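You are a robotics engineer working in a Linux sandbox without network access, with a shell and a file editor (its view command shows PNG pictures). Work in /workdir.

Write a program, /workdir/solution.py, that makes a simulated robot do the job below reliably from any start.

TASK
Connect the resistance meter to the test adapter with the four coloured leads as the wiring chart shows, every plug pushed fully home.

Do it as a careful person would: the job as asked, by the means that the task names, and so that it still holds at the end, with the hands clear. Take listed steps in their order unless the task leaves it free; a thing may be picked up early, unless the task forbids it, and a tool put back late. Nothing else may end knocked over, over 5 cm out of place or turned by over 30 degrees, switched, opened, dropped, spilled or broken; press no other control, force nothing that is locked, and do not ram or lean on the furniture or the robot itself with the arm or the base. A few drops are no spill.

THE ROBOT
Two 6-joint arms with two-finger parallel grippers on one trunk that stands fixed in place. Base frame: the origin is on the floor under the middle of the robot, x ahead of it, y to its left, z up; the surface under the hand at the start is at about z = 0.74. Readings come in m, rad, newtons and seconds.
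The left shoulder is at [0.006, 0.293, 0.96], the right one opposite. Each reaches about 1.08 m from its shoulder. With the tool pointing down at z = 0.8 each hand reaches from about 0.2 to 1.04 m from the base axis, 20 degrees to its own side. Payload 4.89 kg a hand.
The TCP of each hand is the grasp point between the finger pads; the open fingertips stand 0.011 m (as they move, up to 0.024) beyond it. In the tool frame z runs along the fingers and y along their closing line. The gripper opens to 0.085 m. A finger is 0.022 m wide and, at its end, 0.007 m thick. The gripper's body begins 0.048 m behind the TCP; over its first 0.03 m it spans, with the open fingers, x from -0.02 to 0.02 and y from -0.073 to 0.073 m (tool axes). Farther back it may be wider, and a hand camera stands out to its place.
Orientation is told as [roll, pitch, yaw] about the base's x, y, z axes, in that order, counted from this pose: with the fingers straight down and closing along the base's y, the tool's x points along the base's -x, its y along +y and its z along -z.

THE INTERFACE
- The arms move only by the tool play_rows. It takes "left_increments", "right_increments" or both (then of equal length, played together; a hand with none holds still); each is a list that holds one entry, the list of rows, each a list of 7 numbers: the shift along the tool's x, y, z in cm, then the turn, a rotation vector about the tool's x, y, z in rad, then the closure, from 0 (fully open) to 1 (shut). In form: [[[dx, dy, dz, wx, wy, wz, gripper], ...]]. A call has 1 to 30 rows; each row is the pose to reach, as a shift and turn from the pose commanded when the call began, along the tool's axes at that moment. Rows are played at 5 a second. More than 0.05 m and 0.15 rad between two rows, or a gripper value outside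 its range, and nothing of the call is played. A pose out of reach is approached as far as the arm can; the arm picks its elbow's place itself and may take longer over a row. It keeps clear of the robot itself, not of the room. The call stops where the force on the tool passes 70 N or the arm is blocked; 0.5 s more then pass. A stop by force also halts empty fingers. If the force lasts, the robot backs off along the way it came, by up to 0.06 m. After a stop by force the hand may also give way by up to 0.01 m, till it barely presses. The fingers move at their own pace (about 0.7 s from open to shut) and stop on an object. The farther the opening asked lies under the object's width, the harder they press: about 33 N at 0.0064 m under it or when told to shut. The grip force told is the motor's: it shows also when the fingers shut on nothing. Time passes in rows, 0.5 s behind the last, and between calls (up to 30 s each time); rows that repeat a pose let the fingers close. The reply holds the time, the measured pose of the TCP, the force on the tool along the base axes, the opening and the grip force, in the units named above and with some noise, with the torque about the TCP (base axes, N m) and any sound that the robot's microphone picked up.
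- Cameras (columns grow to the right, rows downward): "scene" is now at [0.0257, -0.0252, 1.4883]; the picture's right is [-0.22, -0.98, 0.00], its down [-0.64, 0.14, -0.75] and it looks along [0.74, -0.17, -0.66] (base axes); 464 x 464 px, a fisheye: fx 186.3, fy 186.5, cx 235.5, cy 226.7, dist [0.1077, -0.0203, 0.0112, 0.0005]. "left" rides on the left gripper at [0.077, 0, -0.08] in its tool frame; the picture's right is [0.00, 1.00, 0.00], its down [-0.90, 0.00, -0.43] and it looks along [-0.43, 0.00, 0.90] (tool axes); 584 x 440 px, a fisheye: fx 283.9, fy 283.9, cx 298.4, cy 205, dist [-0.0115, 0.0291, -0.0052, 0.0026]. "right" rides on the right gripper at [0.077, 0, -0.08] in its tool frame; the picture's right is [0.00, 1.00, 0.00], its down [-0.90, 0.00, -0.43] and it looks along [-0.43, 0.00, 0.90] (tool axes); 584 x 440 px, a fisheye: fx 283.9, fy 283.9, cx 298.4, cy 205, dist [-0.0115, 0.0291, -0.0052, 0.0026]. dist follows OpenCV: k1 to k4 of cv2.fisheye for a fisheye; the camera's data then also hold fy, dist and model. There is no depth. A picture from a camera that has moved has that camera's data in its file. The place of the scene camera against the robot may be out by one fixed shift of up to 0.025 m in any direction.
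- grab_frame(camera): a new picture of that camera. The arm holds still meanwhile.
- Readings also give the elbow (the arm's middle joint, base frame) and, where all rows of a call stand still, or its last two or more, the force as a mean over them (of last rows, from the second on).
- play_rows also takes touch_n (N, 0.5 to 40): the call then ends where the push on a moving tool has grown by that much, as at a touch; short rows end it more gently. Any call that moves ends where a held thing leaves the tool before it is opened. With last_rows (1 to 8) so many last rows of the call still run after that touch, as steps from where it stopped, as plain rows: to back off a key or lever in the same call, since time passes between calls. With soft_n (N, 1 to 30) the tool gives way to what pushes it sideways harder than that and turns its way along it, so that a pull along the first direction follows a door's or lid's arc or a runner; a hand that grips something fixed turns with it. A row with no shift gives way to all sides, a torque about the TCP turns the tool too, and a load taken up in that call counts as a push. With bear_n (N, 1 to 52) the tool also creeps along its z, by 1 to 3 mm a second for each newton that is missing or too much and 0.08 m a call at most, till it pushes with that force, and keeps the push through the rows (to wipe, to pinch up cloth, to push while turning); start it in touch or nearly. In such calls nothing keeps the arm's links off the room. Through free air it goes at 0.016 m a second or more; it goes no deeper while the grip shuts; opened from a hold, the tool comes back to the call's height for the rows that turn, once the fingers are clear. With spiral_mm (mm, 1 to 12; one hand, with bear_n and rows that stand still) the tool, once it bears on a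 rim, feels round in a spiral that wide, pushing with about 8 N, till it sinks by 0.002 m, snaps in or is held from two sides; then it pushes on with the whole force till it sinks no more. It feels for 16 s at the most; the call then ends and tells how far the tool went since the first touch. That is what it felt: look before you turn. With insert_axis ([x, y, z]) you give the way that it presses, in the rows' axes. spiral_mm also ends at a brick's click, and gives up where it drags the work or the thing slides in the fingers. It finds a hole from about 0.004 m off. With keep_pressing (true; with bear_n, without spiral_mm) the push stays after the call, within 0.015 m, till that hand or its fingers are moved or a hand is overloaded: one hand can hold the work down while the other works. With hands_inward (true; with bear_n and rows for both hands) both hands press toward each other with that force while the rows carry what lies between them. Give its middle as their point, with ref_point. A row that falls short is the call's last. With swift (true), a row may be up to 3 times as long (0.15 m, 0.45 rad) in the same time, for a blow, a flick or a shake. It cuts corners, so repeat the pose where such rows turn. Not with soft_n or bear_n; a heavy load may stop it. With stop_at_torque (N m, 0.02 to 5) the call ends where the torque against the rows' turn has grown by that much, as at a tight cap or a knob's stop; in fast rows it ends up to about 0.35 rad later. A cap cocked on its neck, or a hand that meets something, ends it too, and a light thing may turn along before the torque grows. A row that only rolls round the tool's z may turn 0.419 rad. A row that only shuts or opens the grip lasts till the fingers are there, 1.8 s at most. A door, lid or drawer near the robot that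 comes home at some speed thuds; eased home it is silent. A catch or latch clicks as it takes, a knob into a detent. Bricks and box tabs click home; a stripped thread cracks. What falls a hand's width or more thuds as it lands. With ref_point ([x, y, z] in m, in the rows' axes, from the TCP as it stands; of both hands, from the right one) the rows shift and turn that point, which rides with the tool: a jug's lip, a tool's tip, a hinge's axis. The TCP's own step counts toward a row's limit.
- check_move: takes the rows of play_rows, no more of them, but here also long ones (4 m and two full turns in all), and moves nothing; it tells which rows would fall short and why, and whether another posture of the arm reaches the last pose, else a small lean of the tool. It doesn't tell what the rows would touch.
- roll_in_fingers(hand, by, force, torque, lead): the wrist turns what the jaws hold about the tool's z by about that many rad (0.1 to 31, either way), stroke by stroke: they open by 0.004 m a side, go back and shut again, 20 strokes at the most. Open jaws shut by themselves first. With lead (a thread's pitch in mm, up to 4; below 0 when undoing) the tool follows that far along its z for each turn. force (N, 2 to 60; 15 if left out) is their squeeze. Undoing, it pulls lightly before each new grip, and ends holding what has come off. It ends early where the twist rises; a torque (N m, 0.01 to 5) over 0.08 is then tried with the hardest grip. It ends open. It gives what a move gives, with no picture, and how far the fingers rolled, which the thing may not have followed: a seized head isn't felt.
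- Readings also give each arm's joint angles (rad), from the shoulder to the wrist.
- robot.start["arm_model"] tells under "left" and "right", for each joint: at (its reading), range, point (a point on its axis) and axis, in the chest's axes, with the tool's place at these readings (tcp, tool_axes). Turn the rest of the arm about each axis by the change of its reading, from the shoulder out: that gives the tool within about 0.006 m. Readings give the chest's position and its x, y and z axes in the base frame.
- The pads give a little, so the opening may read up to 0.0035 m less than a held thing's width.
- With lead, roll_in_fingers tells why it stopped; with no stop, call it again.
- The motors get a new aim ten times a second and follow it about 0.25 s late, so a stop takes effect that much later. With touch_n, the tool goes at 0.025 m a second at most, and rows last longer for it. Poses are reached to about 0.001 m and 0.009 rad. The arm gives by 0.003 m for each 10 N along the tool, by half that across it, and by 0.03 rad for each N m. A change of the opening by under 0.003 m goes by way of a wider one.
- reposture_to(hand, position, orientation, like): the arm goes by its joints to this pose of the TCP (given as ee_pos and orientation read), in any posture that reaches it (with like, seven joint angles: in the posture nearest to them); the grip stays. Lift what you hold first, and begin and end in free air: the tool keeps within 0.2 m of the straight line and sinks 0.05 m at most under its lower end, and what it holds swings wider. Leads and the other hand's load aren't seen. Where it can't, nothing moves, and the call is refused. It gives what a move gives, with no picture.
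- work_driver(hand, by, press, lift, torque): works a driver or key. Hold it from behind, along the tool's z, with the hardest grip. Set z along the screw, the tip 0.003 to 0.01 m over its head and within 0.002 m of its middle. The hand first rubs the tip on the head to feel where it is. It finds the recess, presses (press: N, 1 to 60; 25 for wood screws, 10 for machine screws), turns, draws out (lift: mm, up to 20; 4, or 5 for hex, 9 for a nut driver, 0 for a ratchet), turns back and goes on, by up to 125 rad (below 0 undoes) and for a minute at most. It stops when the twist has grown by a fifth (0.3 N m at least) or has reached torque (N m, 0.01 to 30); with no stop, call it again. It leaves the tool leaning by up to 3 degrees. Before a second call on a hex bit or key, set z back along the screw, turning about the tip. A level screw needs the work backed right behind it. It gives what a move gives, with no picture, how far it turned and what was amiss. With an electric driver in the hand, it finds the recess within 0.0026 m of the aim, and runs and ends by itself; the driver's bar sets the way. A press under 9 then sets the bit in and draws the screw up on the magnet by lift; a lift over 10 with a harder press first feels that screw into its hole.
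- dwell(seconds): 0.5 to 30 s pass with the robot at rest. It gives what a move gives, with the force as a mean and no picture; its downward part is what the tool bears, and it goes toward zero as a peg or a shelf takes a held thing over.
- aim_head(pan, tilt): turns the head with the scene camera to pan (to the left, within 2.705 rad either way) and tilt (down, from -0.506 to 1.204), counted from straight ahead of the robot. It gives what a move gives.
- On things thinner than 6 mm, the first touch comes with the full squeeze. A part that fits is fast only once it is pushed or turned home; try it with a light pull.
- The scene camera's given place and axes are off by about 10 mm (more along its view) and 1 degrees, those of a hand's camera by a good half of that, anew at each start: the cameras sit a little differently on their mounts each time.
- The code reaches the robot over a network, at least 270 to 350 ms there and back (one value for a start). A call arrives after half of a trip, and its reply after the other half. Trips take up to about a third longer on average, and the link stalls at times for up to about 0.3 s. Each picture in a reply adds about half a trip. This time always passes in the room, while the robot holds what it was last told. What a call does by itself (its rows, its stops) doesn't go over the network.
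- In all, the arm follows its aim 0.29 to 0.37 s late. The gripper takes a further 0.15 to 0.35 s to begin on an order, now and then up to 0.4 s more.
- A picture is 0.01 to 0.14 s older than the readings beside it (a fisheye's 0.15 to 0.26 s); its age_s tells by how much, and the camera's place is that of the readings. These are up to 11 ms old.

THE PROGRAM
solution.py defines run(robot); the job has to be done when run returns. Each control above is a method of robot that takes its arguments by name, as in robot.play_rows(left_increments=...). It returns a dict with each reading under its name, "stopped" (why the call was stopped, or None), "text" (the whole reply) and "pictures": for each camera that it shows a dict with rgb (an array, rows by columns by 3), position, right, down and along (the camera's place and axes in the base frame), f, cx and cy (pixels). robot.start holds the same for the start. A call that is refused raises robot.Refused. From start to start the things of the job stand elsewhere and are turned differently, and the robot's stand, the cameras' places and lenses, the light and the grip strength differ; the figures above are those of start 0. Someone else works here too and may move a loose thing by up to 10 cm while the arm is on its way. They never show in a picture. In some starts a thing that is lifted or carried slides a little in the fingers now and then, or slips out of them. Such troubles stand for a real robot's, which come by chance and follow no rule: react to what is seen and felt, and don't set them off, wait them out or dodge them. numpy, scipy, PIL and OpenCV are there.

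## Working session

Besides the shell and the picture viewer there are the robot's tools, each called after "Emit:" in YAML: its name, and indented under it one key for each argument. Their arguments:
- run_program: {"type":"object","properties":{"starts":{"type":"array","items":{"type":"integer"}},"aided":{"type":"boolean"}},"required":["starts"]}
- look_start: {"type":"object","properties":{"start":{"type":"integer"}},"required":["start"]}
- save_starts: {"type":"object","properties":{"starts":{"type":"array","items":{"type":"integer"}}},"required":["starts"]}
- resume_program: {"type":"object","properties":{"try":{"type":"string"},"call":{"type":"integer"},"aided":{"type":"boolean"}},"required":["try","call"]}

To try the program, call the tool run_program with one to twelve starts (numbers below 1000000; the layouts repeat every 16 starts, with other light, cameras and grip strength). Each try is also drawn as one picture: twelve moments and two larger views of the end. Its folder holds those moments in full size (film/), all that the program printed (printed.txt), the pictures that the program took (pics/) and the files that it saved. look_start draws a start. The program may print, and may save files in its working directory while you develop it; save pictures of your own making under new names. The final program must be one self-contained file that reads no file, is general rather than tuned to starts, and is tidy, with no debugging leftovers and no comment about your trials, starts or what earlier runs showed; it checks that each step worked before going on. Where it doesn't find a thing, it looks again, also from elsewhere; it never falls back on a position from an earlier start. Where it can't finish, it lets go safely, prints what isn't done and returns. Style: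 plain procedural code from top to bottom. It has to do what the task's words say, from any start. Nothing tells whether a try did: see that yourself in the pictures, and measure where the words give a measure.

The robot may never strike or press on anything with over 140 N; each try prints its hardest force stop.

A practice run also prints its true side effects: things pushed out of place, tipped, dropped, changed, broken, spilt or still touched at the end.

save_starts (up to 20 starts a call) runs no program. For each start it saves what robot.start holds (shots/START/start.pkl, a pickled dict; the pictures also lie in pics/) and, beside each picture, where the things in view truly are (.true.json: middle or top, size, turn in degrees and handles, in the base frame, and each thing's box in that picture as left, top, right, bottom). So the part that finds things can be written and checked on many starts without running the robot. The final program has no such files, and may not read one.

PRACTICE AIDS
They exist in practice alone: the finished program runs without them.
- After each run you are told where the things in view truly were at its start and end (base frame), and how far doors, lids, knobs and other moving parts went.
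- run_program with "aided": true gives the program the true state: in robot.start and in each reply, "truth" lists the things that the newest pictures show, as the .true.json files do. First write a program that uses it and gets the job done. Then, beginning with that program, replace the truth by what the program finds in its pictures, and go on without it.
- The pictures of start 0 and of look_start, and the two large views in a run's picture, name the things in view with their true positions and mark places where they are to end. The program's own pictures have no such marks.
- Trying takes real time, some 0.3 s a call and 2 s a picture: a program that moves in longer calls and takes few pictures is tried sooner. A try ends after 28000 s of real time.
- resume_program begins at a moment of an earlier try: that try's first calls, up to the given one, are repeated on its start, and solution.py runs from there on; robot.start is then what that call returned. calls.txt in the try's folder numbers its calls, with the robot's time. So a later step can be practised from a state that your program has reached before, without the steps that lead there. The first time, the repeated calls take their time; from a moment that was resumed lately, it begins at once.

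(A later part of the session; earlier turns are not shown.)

View /workdir/tmp/m0.png

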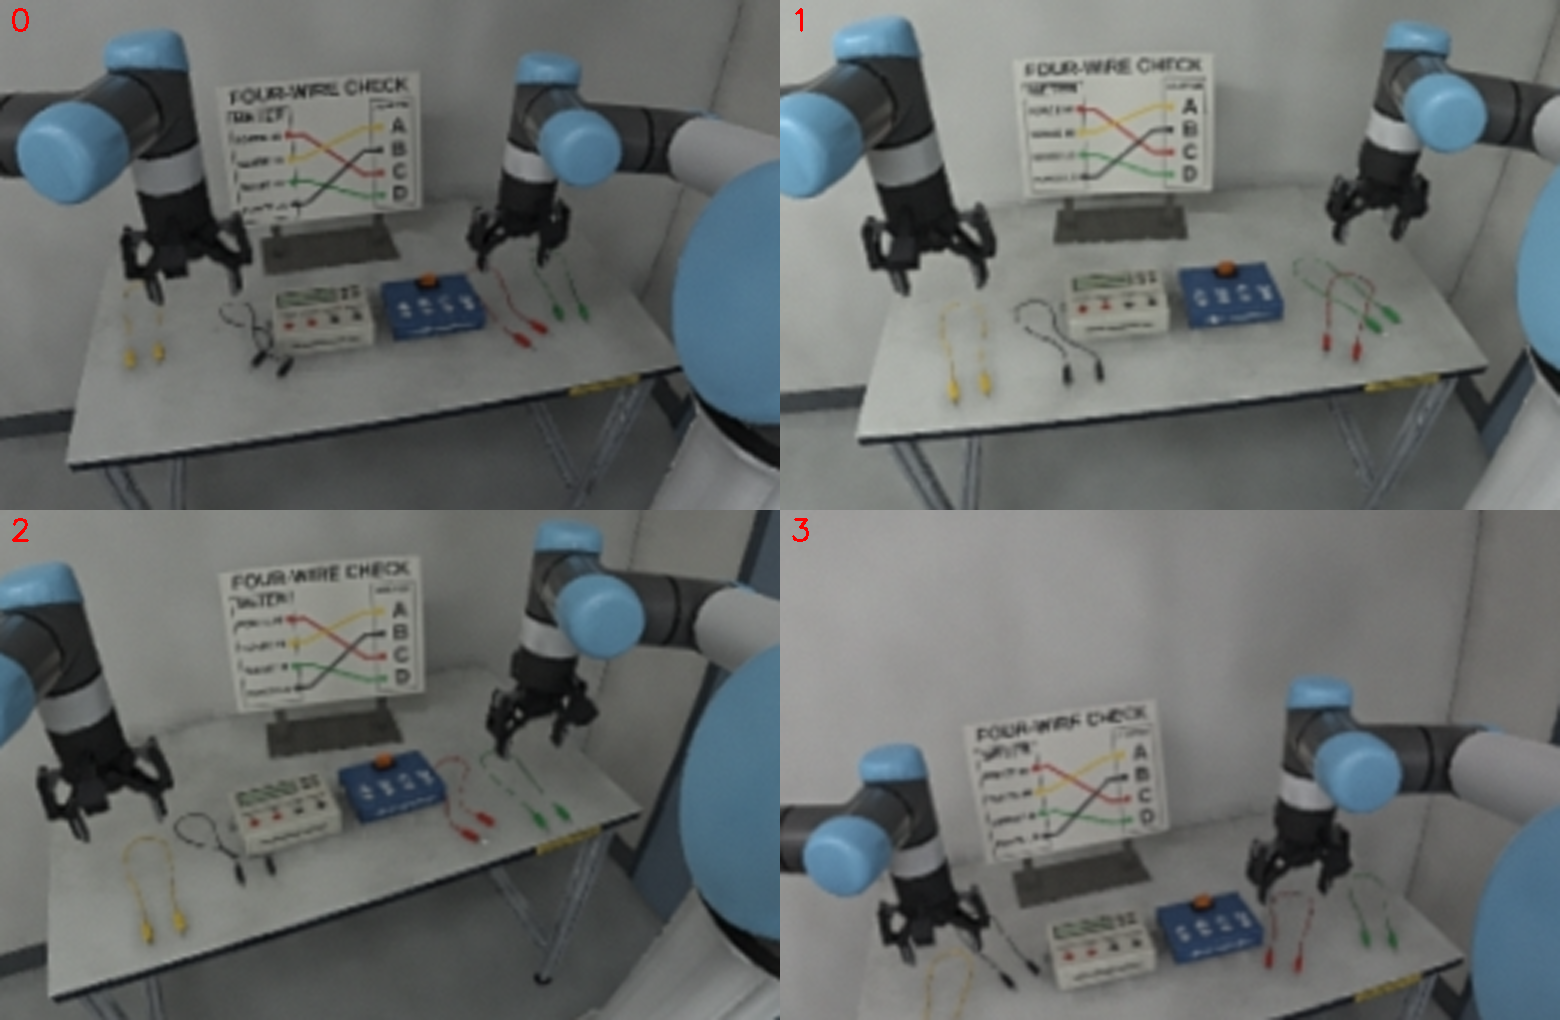

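View /workdir/tmp/m1.png

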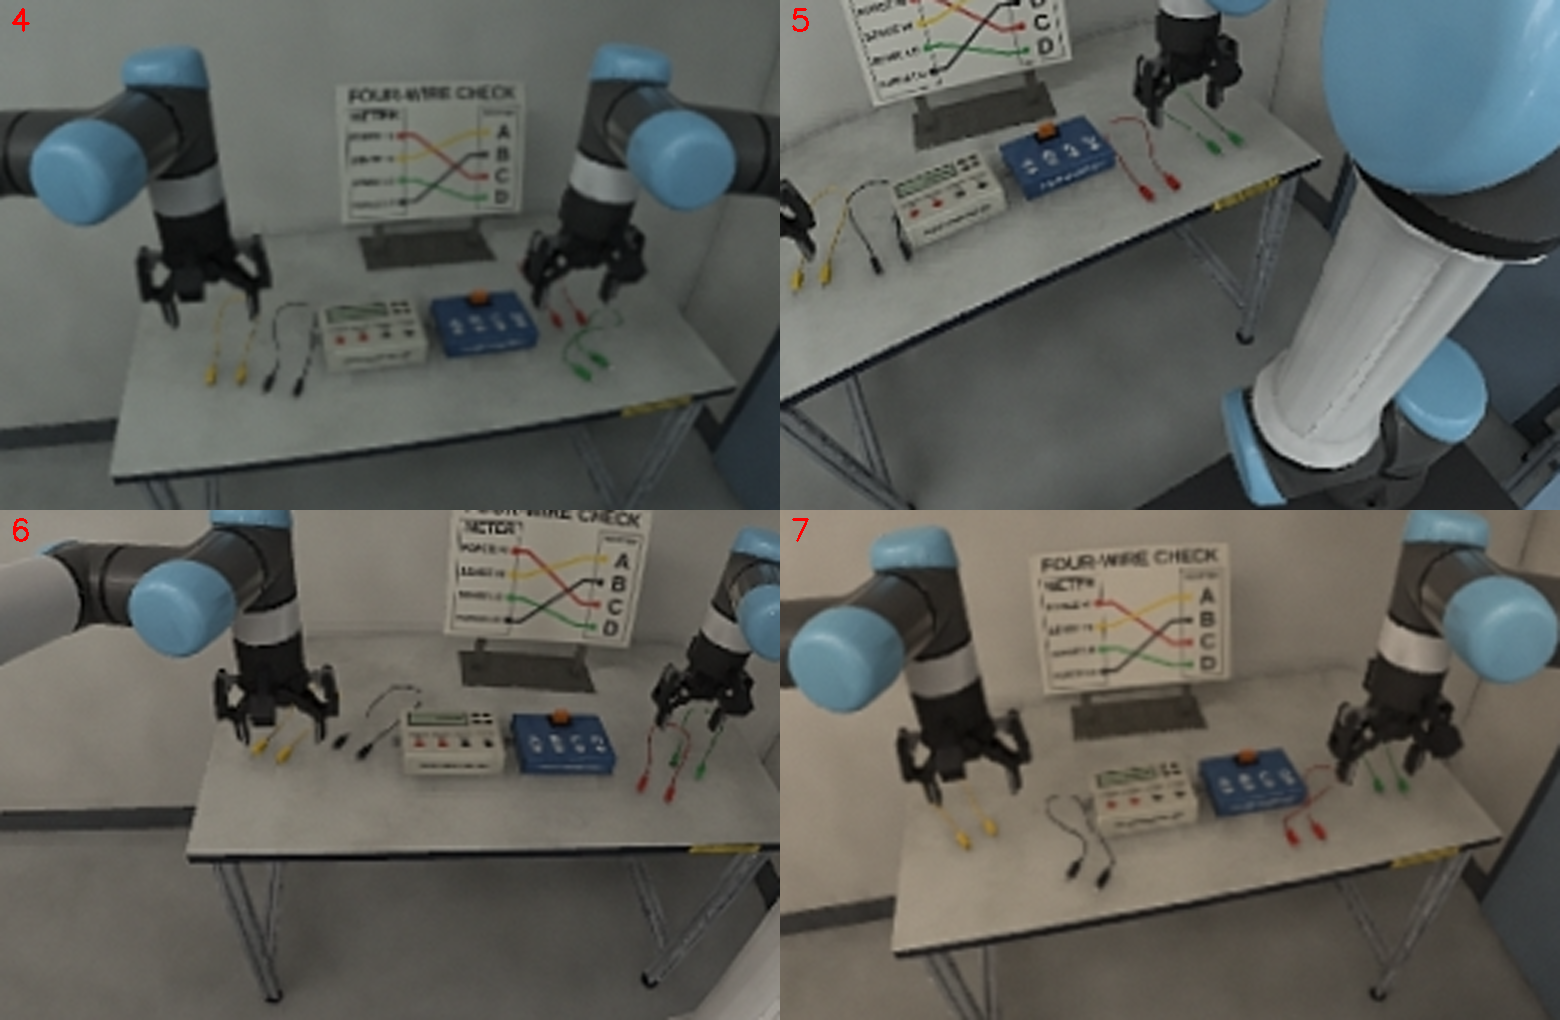

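View /workdir/tmp/m2.png

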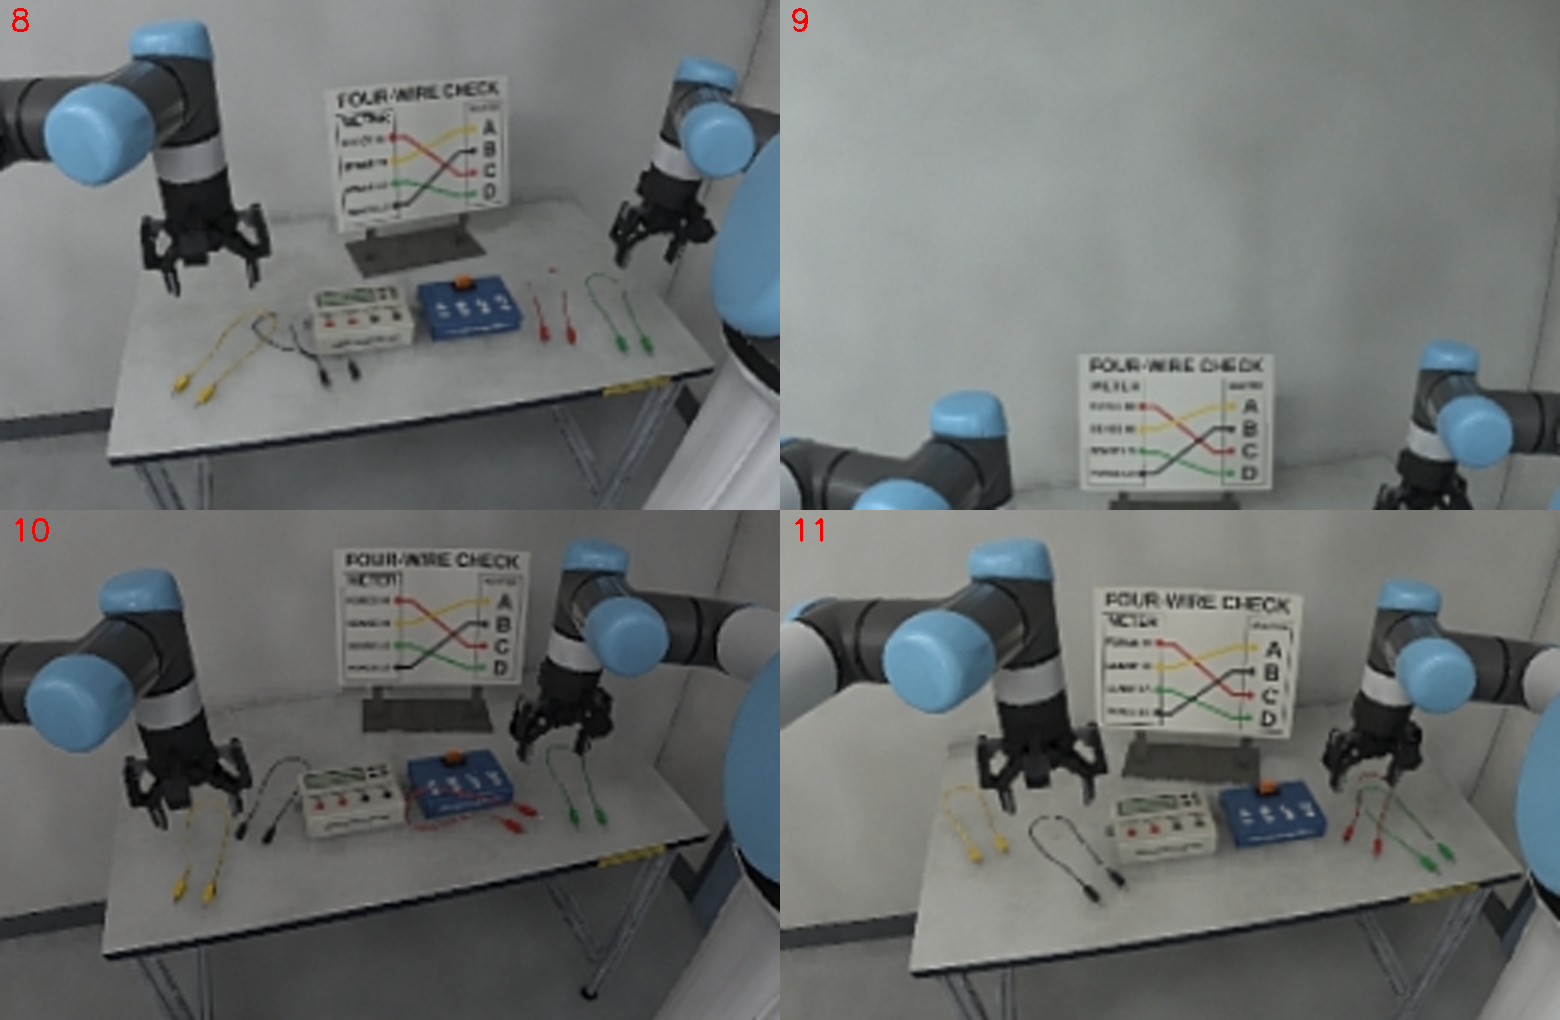

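View /workdir/tmp/m3.png

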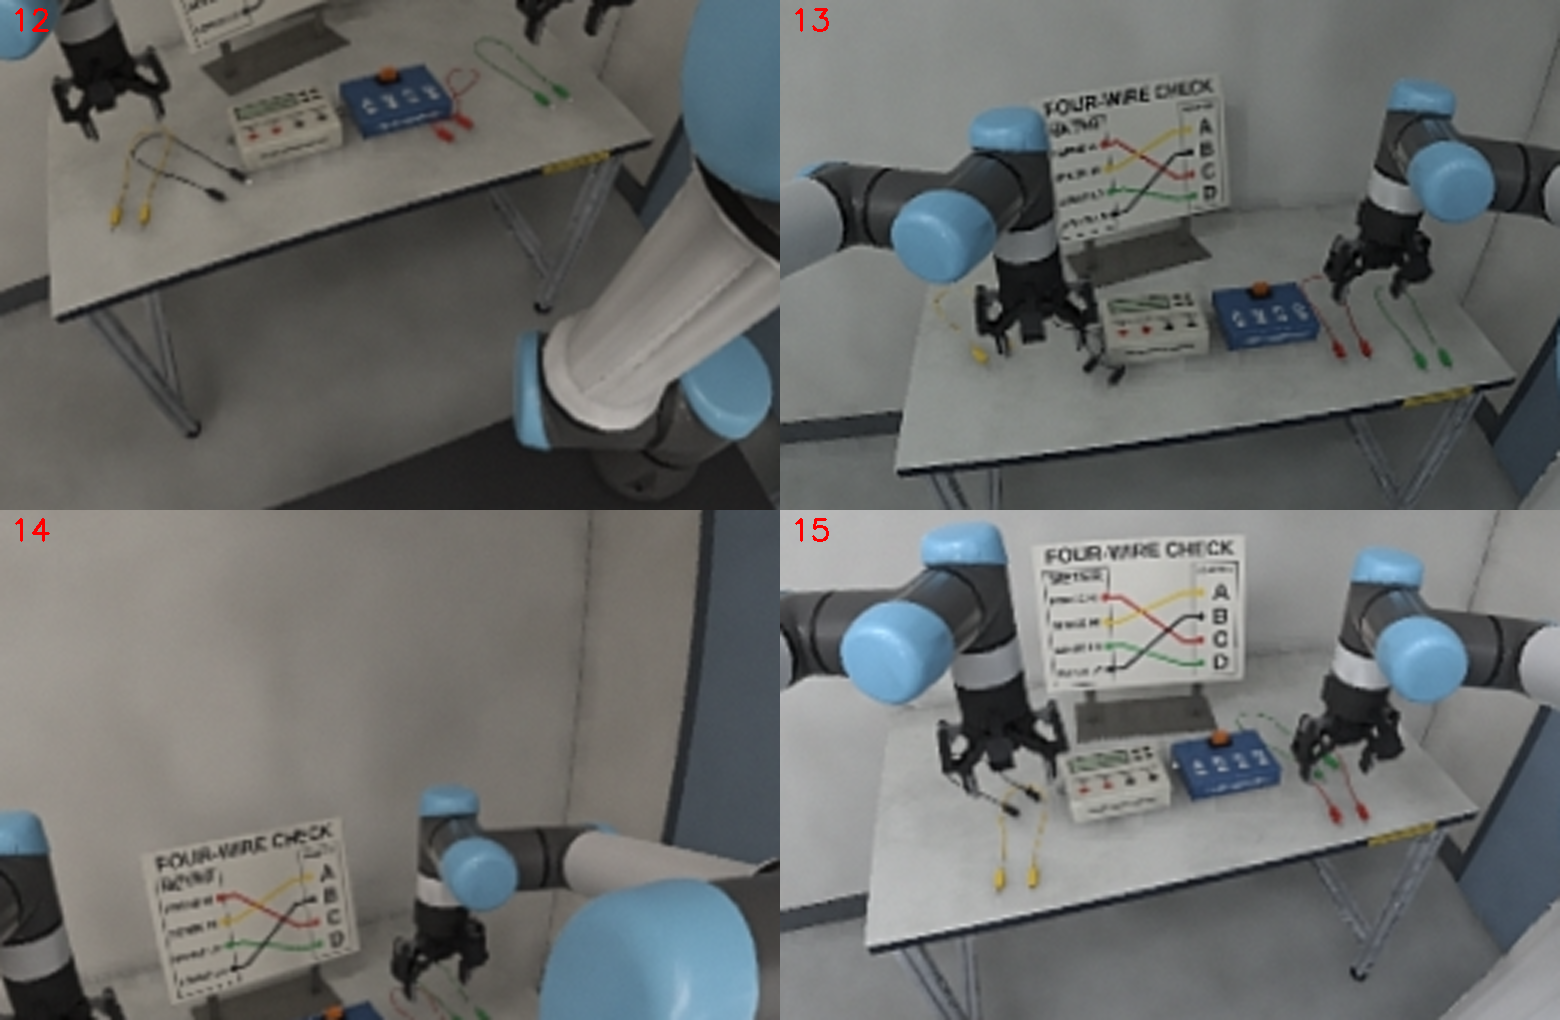

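```bash
cd /workdir; mkdir -p dev; cat > dev/base.py <<'E'
import numpy as np, cv2, pickle
from scipy.spatial.transform import Rotation as Rot
R0=np.diag([-1.,1.,-1.])
def rpy(r,p,y): return Rot.from_euler('xyz',[r,p,y]).as_matrix()@R0
S={}
def pose(h):
    r=S['r']; return np.array(r[h+'_ee_pos']), rpy(*r[h+'_orientation'])
def init(robot):
    S['robot']=robot; S['r']=robot.start; S['g']={'left':0.,'right':0.}; S['n']=0
def move(h,p,R=None,g=None,step=0.04,turn=0.13,hold=0,**kw):
    p0,Ra=pose(h)
    if R is None: R=Ra
    if g is not None: S['g'][h]=g
    d=Ra.T@(np.array(p)-p0); w=Rot.from_matrix(Ra.T@R).as_rotvec()
    n=int(max(1,np.ceil(np.linalg.norm(d)/step),np.ceil(np.linalg.norm(w)/turn)))
    if n+hold>30:
        move(h,p0+Ra@d/2,Ra@Rot.from_rotvec(w/2).as_matrix(),g,step,turn,0,**kw)
        return move(h,p,R,g,step,turn,hold,**kw)
    rows=[[*map(float,d*100*min(k,n)/n),*map(float,w*min(k,n)/n),float(S['g'][h])] for k in range(1,n+1+hold)]
    r=S['robot'].play_rows(**{h+'_increments':[rows]},**kw)
    S['r']=r
    p1,R1=pose(h)
    print(h,'t',r['t'],'to',np.round(p,4),'err',np.round((p1-p)*1000,1),round(np.linalg.norm(Rot.from_matrix(R1.T@R).as_rotvec()),3),'F',r[h+'_contact_force'],'T',r[h+'_torque'],'gap',r[h+'_finger_gap'],r[h+'_grip_force'],r['stopped'],list(r.get('pictures',{})))
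    return r
def snap(c,name):
    r=S['robot'].grab_frame(camera=c)
    pic=dict(r['pictures'][c])
    if c!='scene': pic['pose']=pose(c)
    pic['truth']=r.get('truth')
    pickle.dump(pic,open(f'{name}.pkl','wb'))
    return pic
E
cat > dev/e1.py <<'E'
def run(robot):
    init(robot)
    move('left',[0.55,0.3,1.05],rpy(0,0,0))
    r=move('right',[0.75,-0.36,0.98],rpy(0,-0.1,0))
    print(r['text'])
    snap('right','a1')
    move('right',[0.84,-0.36,0.87],rpy(0,0,0))
    snap('right','a2')
    move('right',[0.84,-0.15,0.88],rpy(0,0,0))
    snap('right','a3')
    move('right',[0.80,-0.15,0.84],rpy(0,-0.8,0))
    snap('right','a4')
    move('right',[0.80,-0.35,0.83],rpy(0,-0.8,0))
    snap('right','a5')
    move('right',[0.80,-0.28,1.0],rpy(0,-1.1,0))
    snap('right','a6')
    move('right',[0.73,-0.53,0.9],rpy(0,0,0))
    move('right',[0.73,-0.53,0.79],rpy(0,0,0))
    snap('right','a7')
    move('left',[0.75,0.0,0.79],rpy(0,0,0))
    snap('left','a8')
    r=robot.grab_frame(camera='scene'); print(r.keys(), r['text'])
E
cat dev/base.py dev/e1.py > solution.py
```

```text
(no output)
```

Emit:
run_program:
  starts: [0]

```text
start 0: the program ran to its end; ended at 27 s after 19 calls; force stops 0; side effects: none; picture: runs/003_start0/film.png
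truly, at the start (base frame, m): red lead middle [0.876, -0.497, 0.742]; red plug middle [0.72, -0.504, 0.747], turned -60.0 degrees; red plug middle [0.749, -0.554, 0.747], turned -60.0 degrees; yellow lead middle [0.97, 0.261, 0.743]; yellow plug middle [0.819, 0.271, 0.747], turned -83.0 degrees; yellow plug middle [0.826, 0.213, 0.747], turned -83.0 degrees; green lead middle [0.927, -0.669, 0.743]; green plug middle [0.786, -0.615, 0.747], turned -100.0 degrees; green plug middle [0.776, -0.672, 0.747], turned -100.0 degrees; black lead middle [0.867, 0.025, 0.743]; black plug middle [0.771, 0.02, 0.747], turned -127.0 degrees; black plug middle [0.737, -0.027, 0.747], turned -127.0 degrees
truly, at the end (base frame, m): red lead middle [0.876, -0.497, 0.742]; red plug middle [0.72, -0.504, 0.747], turned -60.0 degrees; red plug middle [0.749, -0.554, 0.747], turned -60.0 degrees; yellow lead middle [0.97, 0.261, 0.743]; yellow plug middle [0.819, 0.271, 0.747], turned -83.0 degrees; yellow plug middle [0.826, 0.213, 0.747], turned -83.0 degrees; green lead middle [0.927, -0.669, 0.743]; green plug middle [0.786, -0.615, 0.747], turned -100.0 degrees; green plug middle [0.776, -0.672, 0.747], turned -100.0 degrees; black lead middle [0.867, 0.025, 0.743]; black plug middle [0.771, 0.02, 0.747], turned -127.0 degrees; black plug middle [0.737, -0.027, 0.747], turned -127.0 degrees; wiring chart middle [1.119, -0.169, 0.945], turned -89.0 degrees
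left t 2.2 to [0.55 0.3  1.05] err [-0.2  0.3 -1.9] 0.003 F [0.2, -0.8, 0.5] T [0.01, 0.01, 0.01] gap 0.0852 0.0 None []
right t 4.0 to [ 0.75 -0.36  0.98] err [-0.1  0.8 -0.7] 0.007 F [-0.4, -0.6, -0.1] T [-0.05, -0.01, -0.04] gap 0.0851 0.1 None []
t: 4.0
left_ee_pos: [0.5496, 0.3, 1.0483]
left_orientation: [0.0, 0.0, 0.0]
left_contact_force: [-0.2, 0.5, 0.0]
left_torque: [0.02, -0.04, 0.03]
left_finger_gap: 0.0852
left_grip_force: 0.1
left_joint angles: [-0.028, 0.014, 0.0, 1.801, 1.815, 1.571, -0.028]
left_elbow: [0.0663, 0.4148, 1.3858]
right_ee_pos: [0.7499, -0.3592, 0.9793]
right_orientation: [-0.003, -0.094, 0.0]
right_contact_force: [-0.4, -0.6, -0.1]
right_torque: [-0.05, -0.01, -0.04]
right_finger_gap: 0.0851
right_grip_force: 0.1
right_joint angles: [-0.11, 0.457, 0.0, 1.454, 2.005, 1.564, -0.108]
right_elbow: [0.2486, -0.4327, 1.3414]
right joints allow a turn about the tool's z of: [3.142, -2.793]
chest position: [-0.0003, 0.0, 0.9603]
chest axes: [[1.0, 0.0001, 0.0002], [-0.0001, 1.0, -0.0002], [-0.0002, 0.0002, 1.0]]
head pan, tilt: [-0.222, 0.717]
right t 6.3 to [ 0.84 -0.36  0.87] err [ 1.1 -0.4 -0.1] 0.009 F [-0.5, 0.3, 0.2] T [0.04, 0.01, 0.0] gap 0.0851 0.1 None []
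right t 9.0 to [ 0.84 -0.15  0.88] err [1.1 1.5 0.8] 0.004 F [0.7, 0.7, -0.3] T [0.0, -0.04, 0.03] gap 0.0851 0.0 None []
right t 11.8 to [ 0.8  -0.15  0.84] err [-1.4 -1.8 -0.7] 0.004 F [0.1, -0.6, 0.4] T [0.03, 0.01, -0.01] gap 0.0851 0.0 None []
right t 14.2 to [ 0.8  -0.35  0.83] err [-1.1 -1.1 -1.5] 0.006 F [-0.6, 0.3, 0.5] T [0.01, 0.0, -0.03] gap 0.0851 0.1 None []
right t 16.7 to [ 0.8  -0.28  1.  ] err [ 2.2 -0.3  0.8] 0.009 F [0.5, 0.1, -0.5] T [0.01, 0.0, -0.03] gap 0.0851 0.1 None []
right t 19.9 to [ 0.73 -0.53  0.9 ] err [ 1.  -0.3  1. ] 0.009 F [-0.2, -0.7, 0.3] T [0.04, 0.02, -0.01] gap 0.0851 0.0 None []
right t 21.4 to [ 0.73 -0.53  0.79] err [ 1.9  2.1 -3.1] 0.005 F [-0.5, -0.8, -0.4] T [-0.02, -0.02, -0.01] gap 0.0851 0.0 None []
left t 26.1 to [0.75 0.   0.79] err [-0.1 -0.2  1.3] 0.0 F [0.2, 0.1, -0.8] T [0.0, -0.01, 0.0] gap 0.0852 0.0 None []
dict_keys(['stopped', 'text', 'taken', 'pictures']) taken
```

```bash
cd /workdir; ls -R runs/003_start0; cat runs/003_start0/calls.txt | head -30; cat > tmp/tile.py <<'E'
import sys,cv2,numpy as np
out=sys.argv[1]; sc=float(sys.argv[2]); cols=int(sys.argv[3])
ims=[]
for f in sys.argv[4:]:
    im=cv2.imread(f); im=cv2.resize(im,None,fx=sc,fy=sc,interpolation=cv2.INTER_CUBIC if sc>1 else cv2.INTER_AREA)
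    cv2.putText(im,f.split('/')[-1][:-4],(5,18),0,0.6,(0,255,255),1); ims.append(im)
H=max(i.shape[0] for i in ims);W=max(i.shape[1] for i in ims)
rows=(len(ims)+cols-1)//cols
o=np.zeros((rows*H,cols*W,3),np.uint8)
for k,i in enumerate(ims): o[k//cols*H:k//cols*H+i.shape[0],k%cols*W:k%cols*W+i.shape[1]]=i
cv2.imwrite(out,o)
E
f=($(ls runs/003_start0/pics/*.png)); echo ${f[@]}
```

```text
runs/003_start0:
a1.pkl
a2.pkl
a3.pkl
a4.pkl
a5.pkl
a6.pkl
a7.pkl
a8.pkl
calls.txt
film
film.png
pics
printed.txt
solution.py

runs/003_start0/film:
00_0s.png
01_6s.png
02_6s.png
03_12s.png
04_12s.png
05_17s.png
06_17s.png
07_26s.png
08_26s.png
09_27s.png
10_27s.png
11_27s.png

runs/003_start0/pics:
000_left.json
000_left.png
000_right.json
000_right.png
000_scene.json
000_scene.png
003_right.json
003_right.png
006_right.json
006_right.png
008_right.json
008_right.png
011_right.json
011_right.png
013_right.json
013_right.png
015_right.json
015_right.png
019_right.json
019_right.png
022_left.json
022_left.png
023_scene.json
023_scene.png
1 2.2 s play_rows
2 4.0 s play_rows
3 4.3 s grab_frame
4 6.3 s play_rows
5 6.7 s grab_frame
6 9.0 s play_rows
7 9.3 s grab_frame
8 11.8 s play_rows
9 12.2 s grab_frame
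10 14.2 s play_rows
11 14.6 s grab_frame
12 16.7 s play_rows
13 17.0 s grab_frame
14 19.9 s play_rows
15 21.4 s play_rows
16 21.8 s grab_frame
17 26.1 s play_rows
18 26.4 s grab_frame
19 26.9 s grab_frame
runs/003_start0/pics/000_left.png runs/003_start0/pics/000_right.png runs/003_start0/pics/000_scene.png runs/003_start0/pics/003_right.png runs/003_start0/pics/006_right.png runs/003_start0/pics/008_right.png runs/003_start0/pics/011_right.png runs/003_start0/pics/013_right.png runs/003_start0/pics/015_right.png runs/003_start0/pics/019_right.png runs/003_start0/pics/022_left.png runs/003_start0/pics/023_scene.png
```

View /workdir/runs/003_start0/film.png

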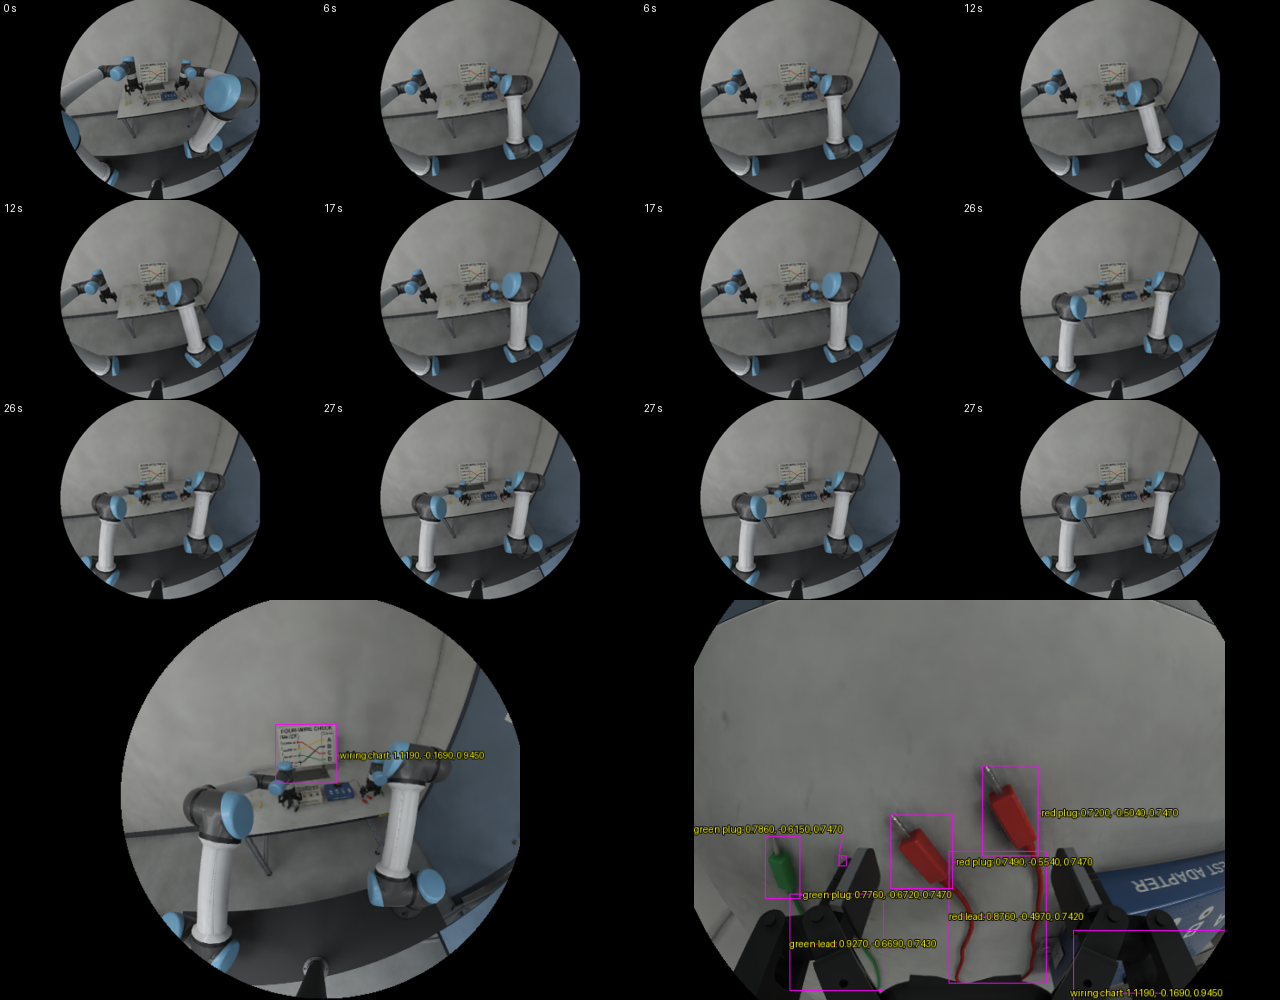

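```bash
cd /workdir; P=runs/003_start0/pics; python3 tmp/tile.py tmp/a.png 1.5 2 $P/003_right.png $P/006_right.png $P/008_right.png $P/011_right.png;  python3 tmp/tile.py tmp/b.png 1.5 2 $P/013_right.png $P/015_right.png $P/019_right.png $P/022_left.png
```

```text
(no output)
```

View /workdir/tmp/a.png

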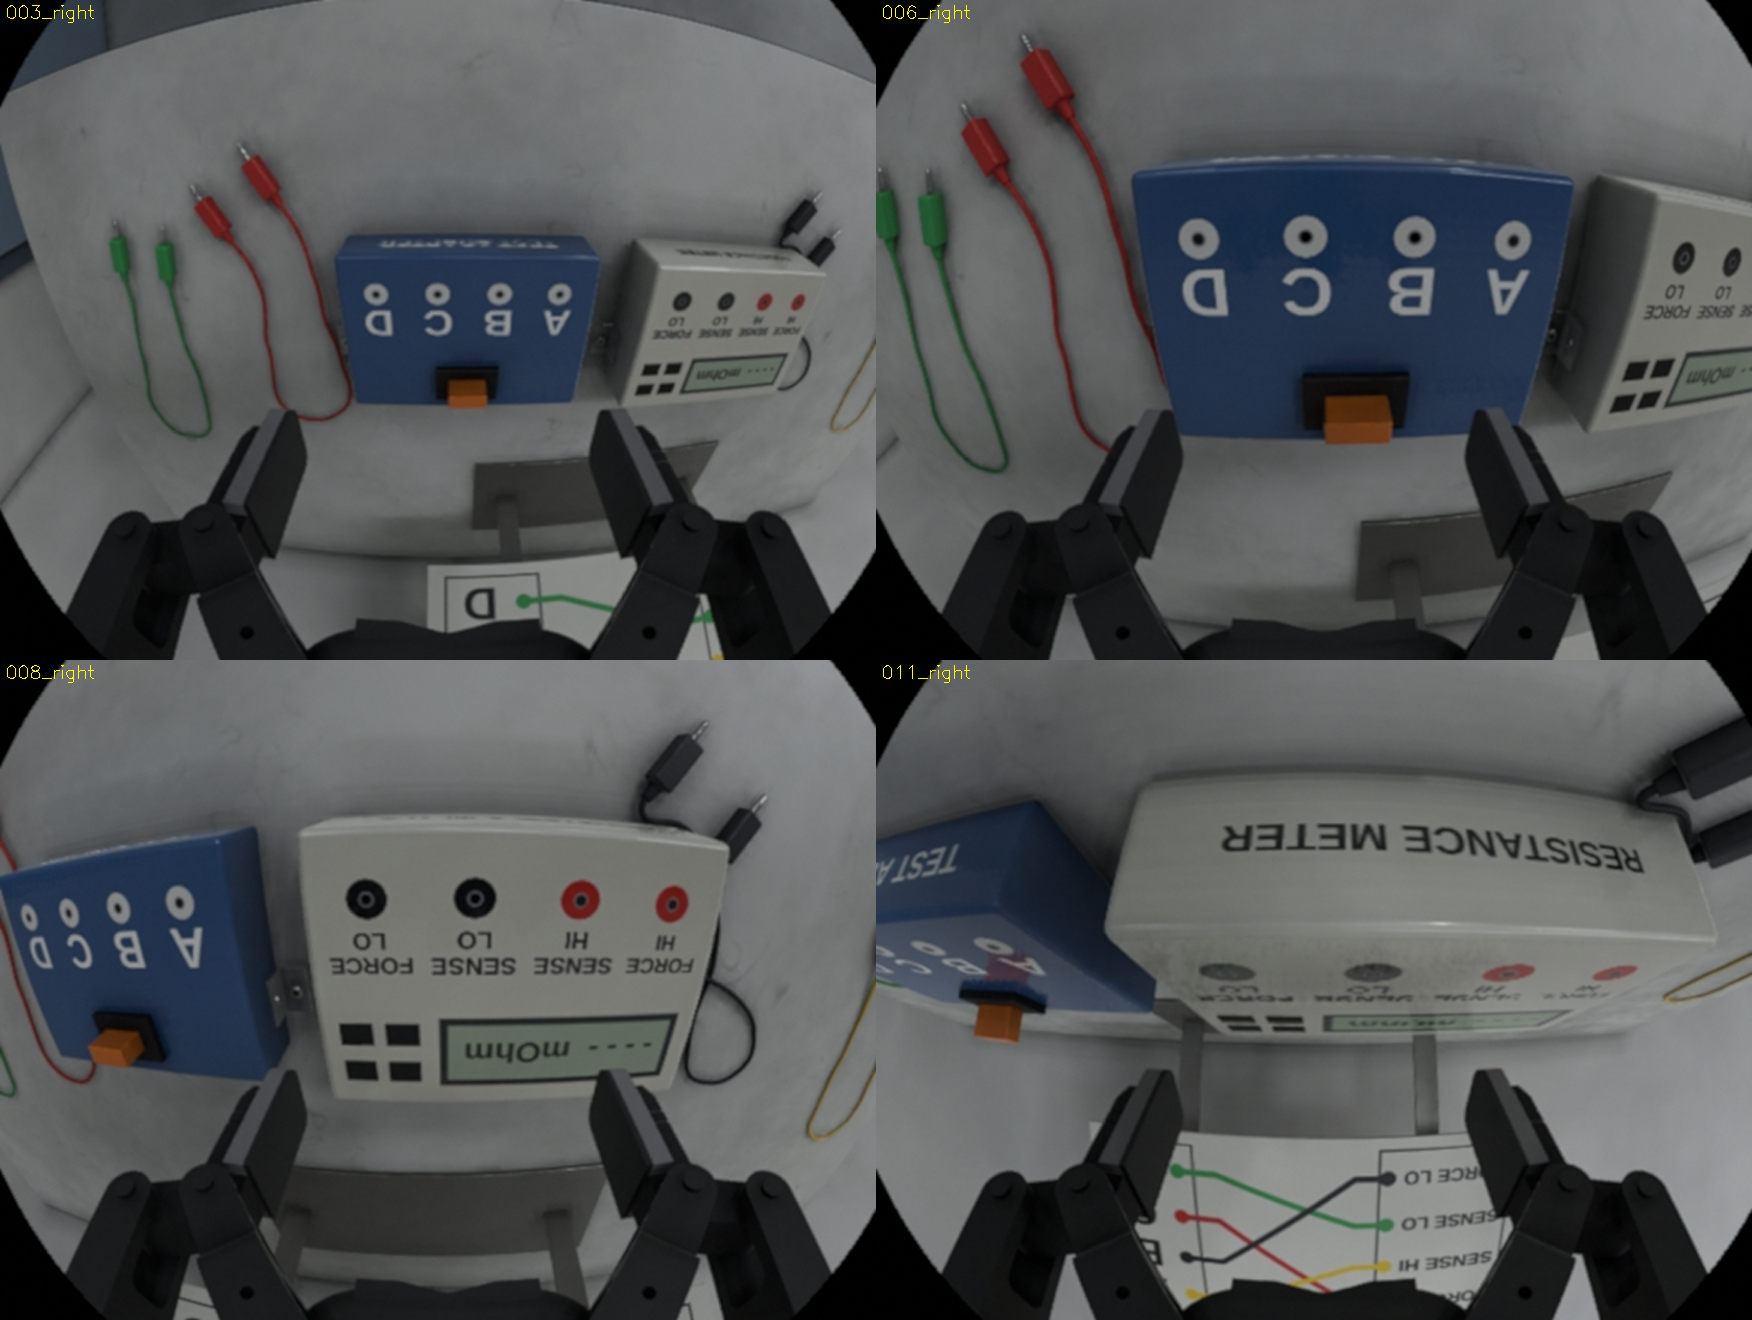

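View /workdir/tmp/b.png

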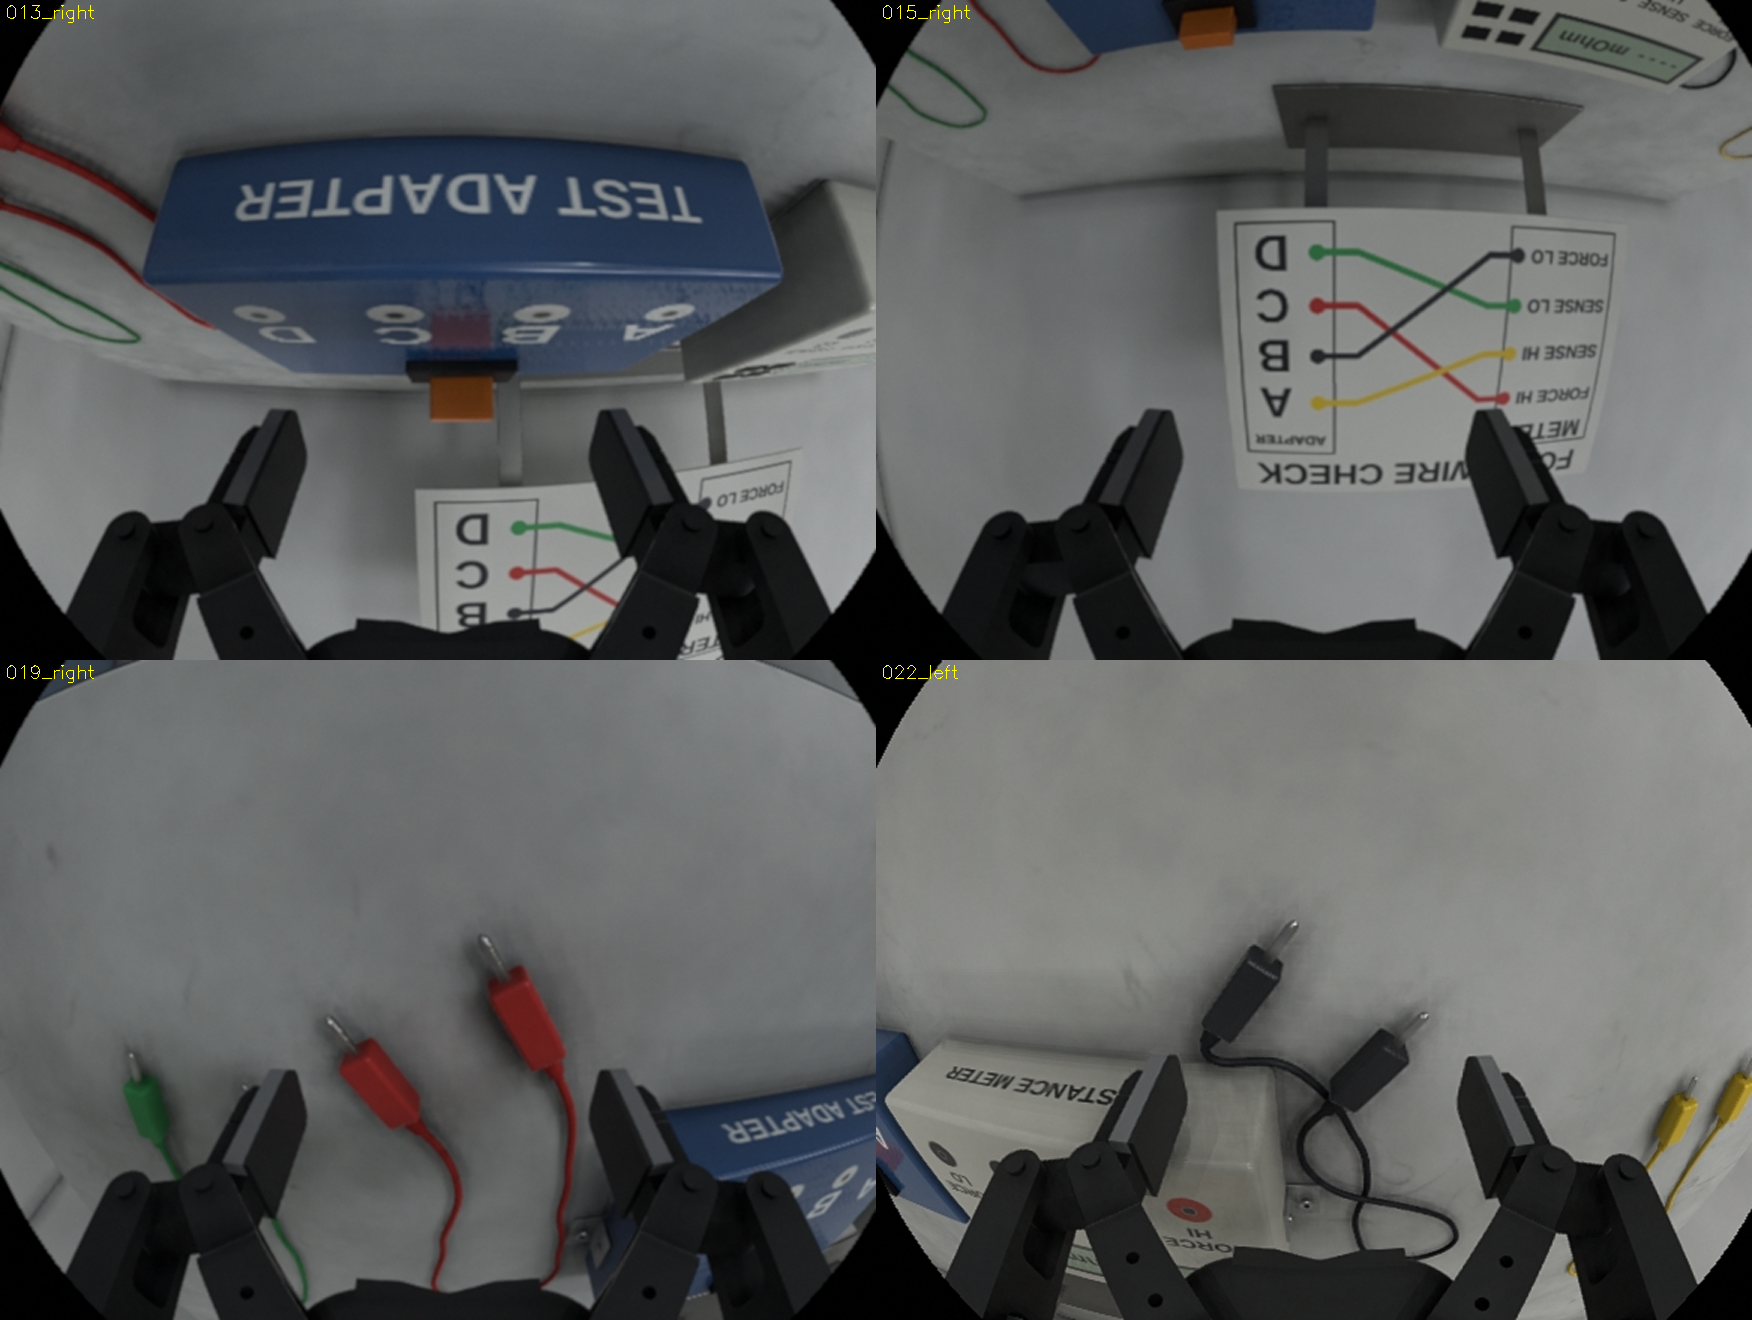

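```bash
cd /workdir; cat > dev/cam.py <<'E'
import numpy as np, cv2, pickle
from scipy.spatial.transform import Rotation as Rot
def rays(pic,uv):
    uv=np.atleast_2d(np.asarray(uv,float))
    x=(uv[:,0]-pic['cx'])/pic['f']; y=(uv[:,1]-pic['cy'])/pic['fy']
    rd=np.hypot(x,y); th=rd.copy(); k=pic['dist']
    for _ in range(8):
        t2=th*th
        th-=(th*(1+t2*(k[0]+t2*(k[1]+t2*(k[2]+t2*k[3]))))-rd)/(1+t2*(3*k[0]+t2*(5*k[1]+t2*(7*k[2]+9*t2*k[3]))))
    s=np.sin(th)/np.maximum(rd,1e-9)
    return np.c_[x*s,y*s,np.cos(th)]@np.array([pic['right'],pic['down'],pic['along']])
def proj(pic,P):
    P=np.asarray(P,float); q=(P-pic['position'])@np.array([pic['right'],pic['down'],pic['along']]).T
    r=np.hypot(q[...,0],q[...,1]); th=np.arctan2(r,q[...,2]); t2=th*th; k=pic['dist']
    s=th*(1+t2*(k[0]+t2*(k[1]+t2*(k[2]+t2*k[3]))))/np.maximum(r,1e-9)
    return np.stack([pic['cx']+pic['f']*q[...,0]*s,pic['cy']+pic['fy']*q[...,1]*s],-1)
def tri(obs):
    A=np.zeros((3,3));b=np.zeros(3)
    for pic,uv in obs:
        d=rays(pic,uv)[0]; M=np.eye(3)-np.outer(d,d); A+=M;b+=M@pic['position']
    return np.linalg.solve(A,b)
def ortho(pic,z,x0,x1,y0,y1,res):
    X,Y=np.meshgrid(np.arange(x1,x0,-res),np.arange(y1,y0,-res),indexing='ij')
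    uv=proj(pic,np.stack([X,Y,np.full_like(X,z)],-1)).astype(np.float32)
    return cv2.remap(pic['rgb'],uv[...,0],uv[...,1],cv2.INTER_CUBIC)
E
cat > tmp/t1.py <<'E'
import sys; sys.path.insert(0,'dev')
from cam import *
L=lambda n:pickle.load(open(f'runs/003_start0/{n}.pkl','rb'))
a={i:L(f'a{i}') for i in range(1,9)}
def u(x,y): return ((x%876+.5)/1.5-.5,(y%660+.5)/1.5-.5)
for i in a:
    p,R=a[i]['pose']; print(i,R.T@(a[i]['position']-p), (R.T@np.array([a[i]['right'],a[i]['down'],a[i]['along']]).T).T.round(4).tolist())
print('D',tri([(a[1],u(376,294)),(a[2],u(1198,239)),(a[3],u(30,917)),(a[5],u(257,314))]))
print('C',tri([(a[1],u(437,294)),(a[2],u(1305,237)),(a[3],u(69,912)),(a[5],u(394,314))]))
print('B',tri([(a[1],u(499,294)),(a[2],u(1414,238)),(a[3],u(118,908)),(a[5],u(542,314))]))
print('A',tri([(a[1],u(559,294)),(a[2],u(1512,241)),(a[3],u(179,902)),(a[5],u(669,314))]))
print('FL',tri([(a[1],u(682,301)),(a[2],u(1683,258)),(a[3],u(366,899)),(a[4],u(1227,972))]))
print('SL',tri([(a[1],u(726,301)),(a[2],u(1732,262)),(a[3],u(475,898)),(a[4],u(1373,972))]))
print('SH',tri([(a[1],u(764,302)),(a[3],u(580,900)),(a[4],u(1508,973))]))
print('FH',tri([(a[1],u(798,302)),(a[3],u(672,904)),(a[4],u(1614,973))]))
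print('orange',tri([(a[2],u(1326,423)),(a[5],u(431,419))]))
o1=ortho(a[2],0.78,0.74,0.96,-0.48,-0.22,0.0004)
o2=ortho(a[3],0.795,0.74,0.96,-0.26,0.0,0.0004)
o3=ortho(a[7],0.747,0.66,0.80,-0.59,-0.46,0.0002)
o4=ortho(a[8],0.747,0.68,0.82,-0.07,0.06,0.0002)
cv2.imwrite('tmp/a.png',np.vstack([np.hstack([o2[:,:650],o1[:,:650]]),np.hstack([o4[:700,:650],o3[:700,:650]])])[:,:,::-1])
E
python3 tmp/t1.py
```

```text
1 [ 0.07685235 -0.0002393  -0.07976527] [[0.0011, 1.0, 0.0], [-0.9017, 0.0009, -0.4324], [-0.4324, 0.0005, 0.9017]]
2 [ 0.07674021  0.00040119 -0.08023814] [[0.0003, 1.0, 0.0009], [-0.9022, 0.0007, -0.4312], [-0.4312, -0.0007, 0.9022]]
3 [ 0.07653992 -0.00023604 -0.07987043] [[0.0017, 1.0, -0.0006], [-0.9027, 0.0012, -0.4302], [-0.4302, 0.0012, 0.9028]]
4 [ 0.07668239  0.00055411 -0.07997914] [[0.0021, 1.0, 0.0006], [-0.9031, 0.0021, -0.4294], [-0.4293, 0.0004, 0.9031]]
5 [ 7.62389532e-02 -7.46365605e-07 -7.98510615e-02] [[0.0011, 1.0, 0.0007], [-0.9033, 0.0012, -0.4291], [-0.4291, -0.0001, 0.9033]]
6 [ 0.07645714  0.00048891 -0.07981833] [[0.0022, 1.0, -0.0022], [-0.902, 0.0011, -0.4318], [-0.4318, 0.003, 0.9019]]
7 [ 0.07694171 -0.00031071 -0.08026897] [[0.0027, 1.0, 0.0011], [-0.9031, 0.0029, -0.4293], [-0.4293, 0.0001, 0.9031]]
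8 [ 0.0772 -0.0003 -0.0798] [[0.0017, 1.0, 0.0011], [-0.903, 0.002, -0.4296], [-0.4296, -0.0003, 0.903]]
D [ 0.81208047 -0.411324    0.78812321]
C [ 0.8119499  -0.36708374  0.78849052]
B [ 0.81185224 -0.32282173  0.78880299]
A [ 0.81115946 -0.27901157  0.78921739]
FL [ 0.81121956 -0.18170929  0.79862257]
SL [ 0.81097895 -0.13737612  0.79844034]
SH [ 0.81065605 -0.09362734  0.79940513]
FH [ 0.80997926 -0.04986176  0.79960126]
orange [ 0.88093058 -0.35860822  0.81707117]
```

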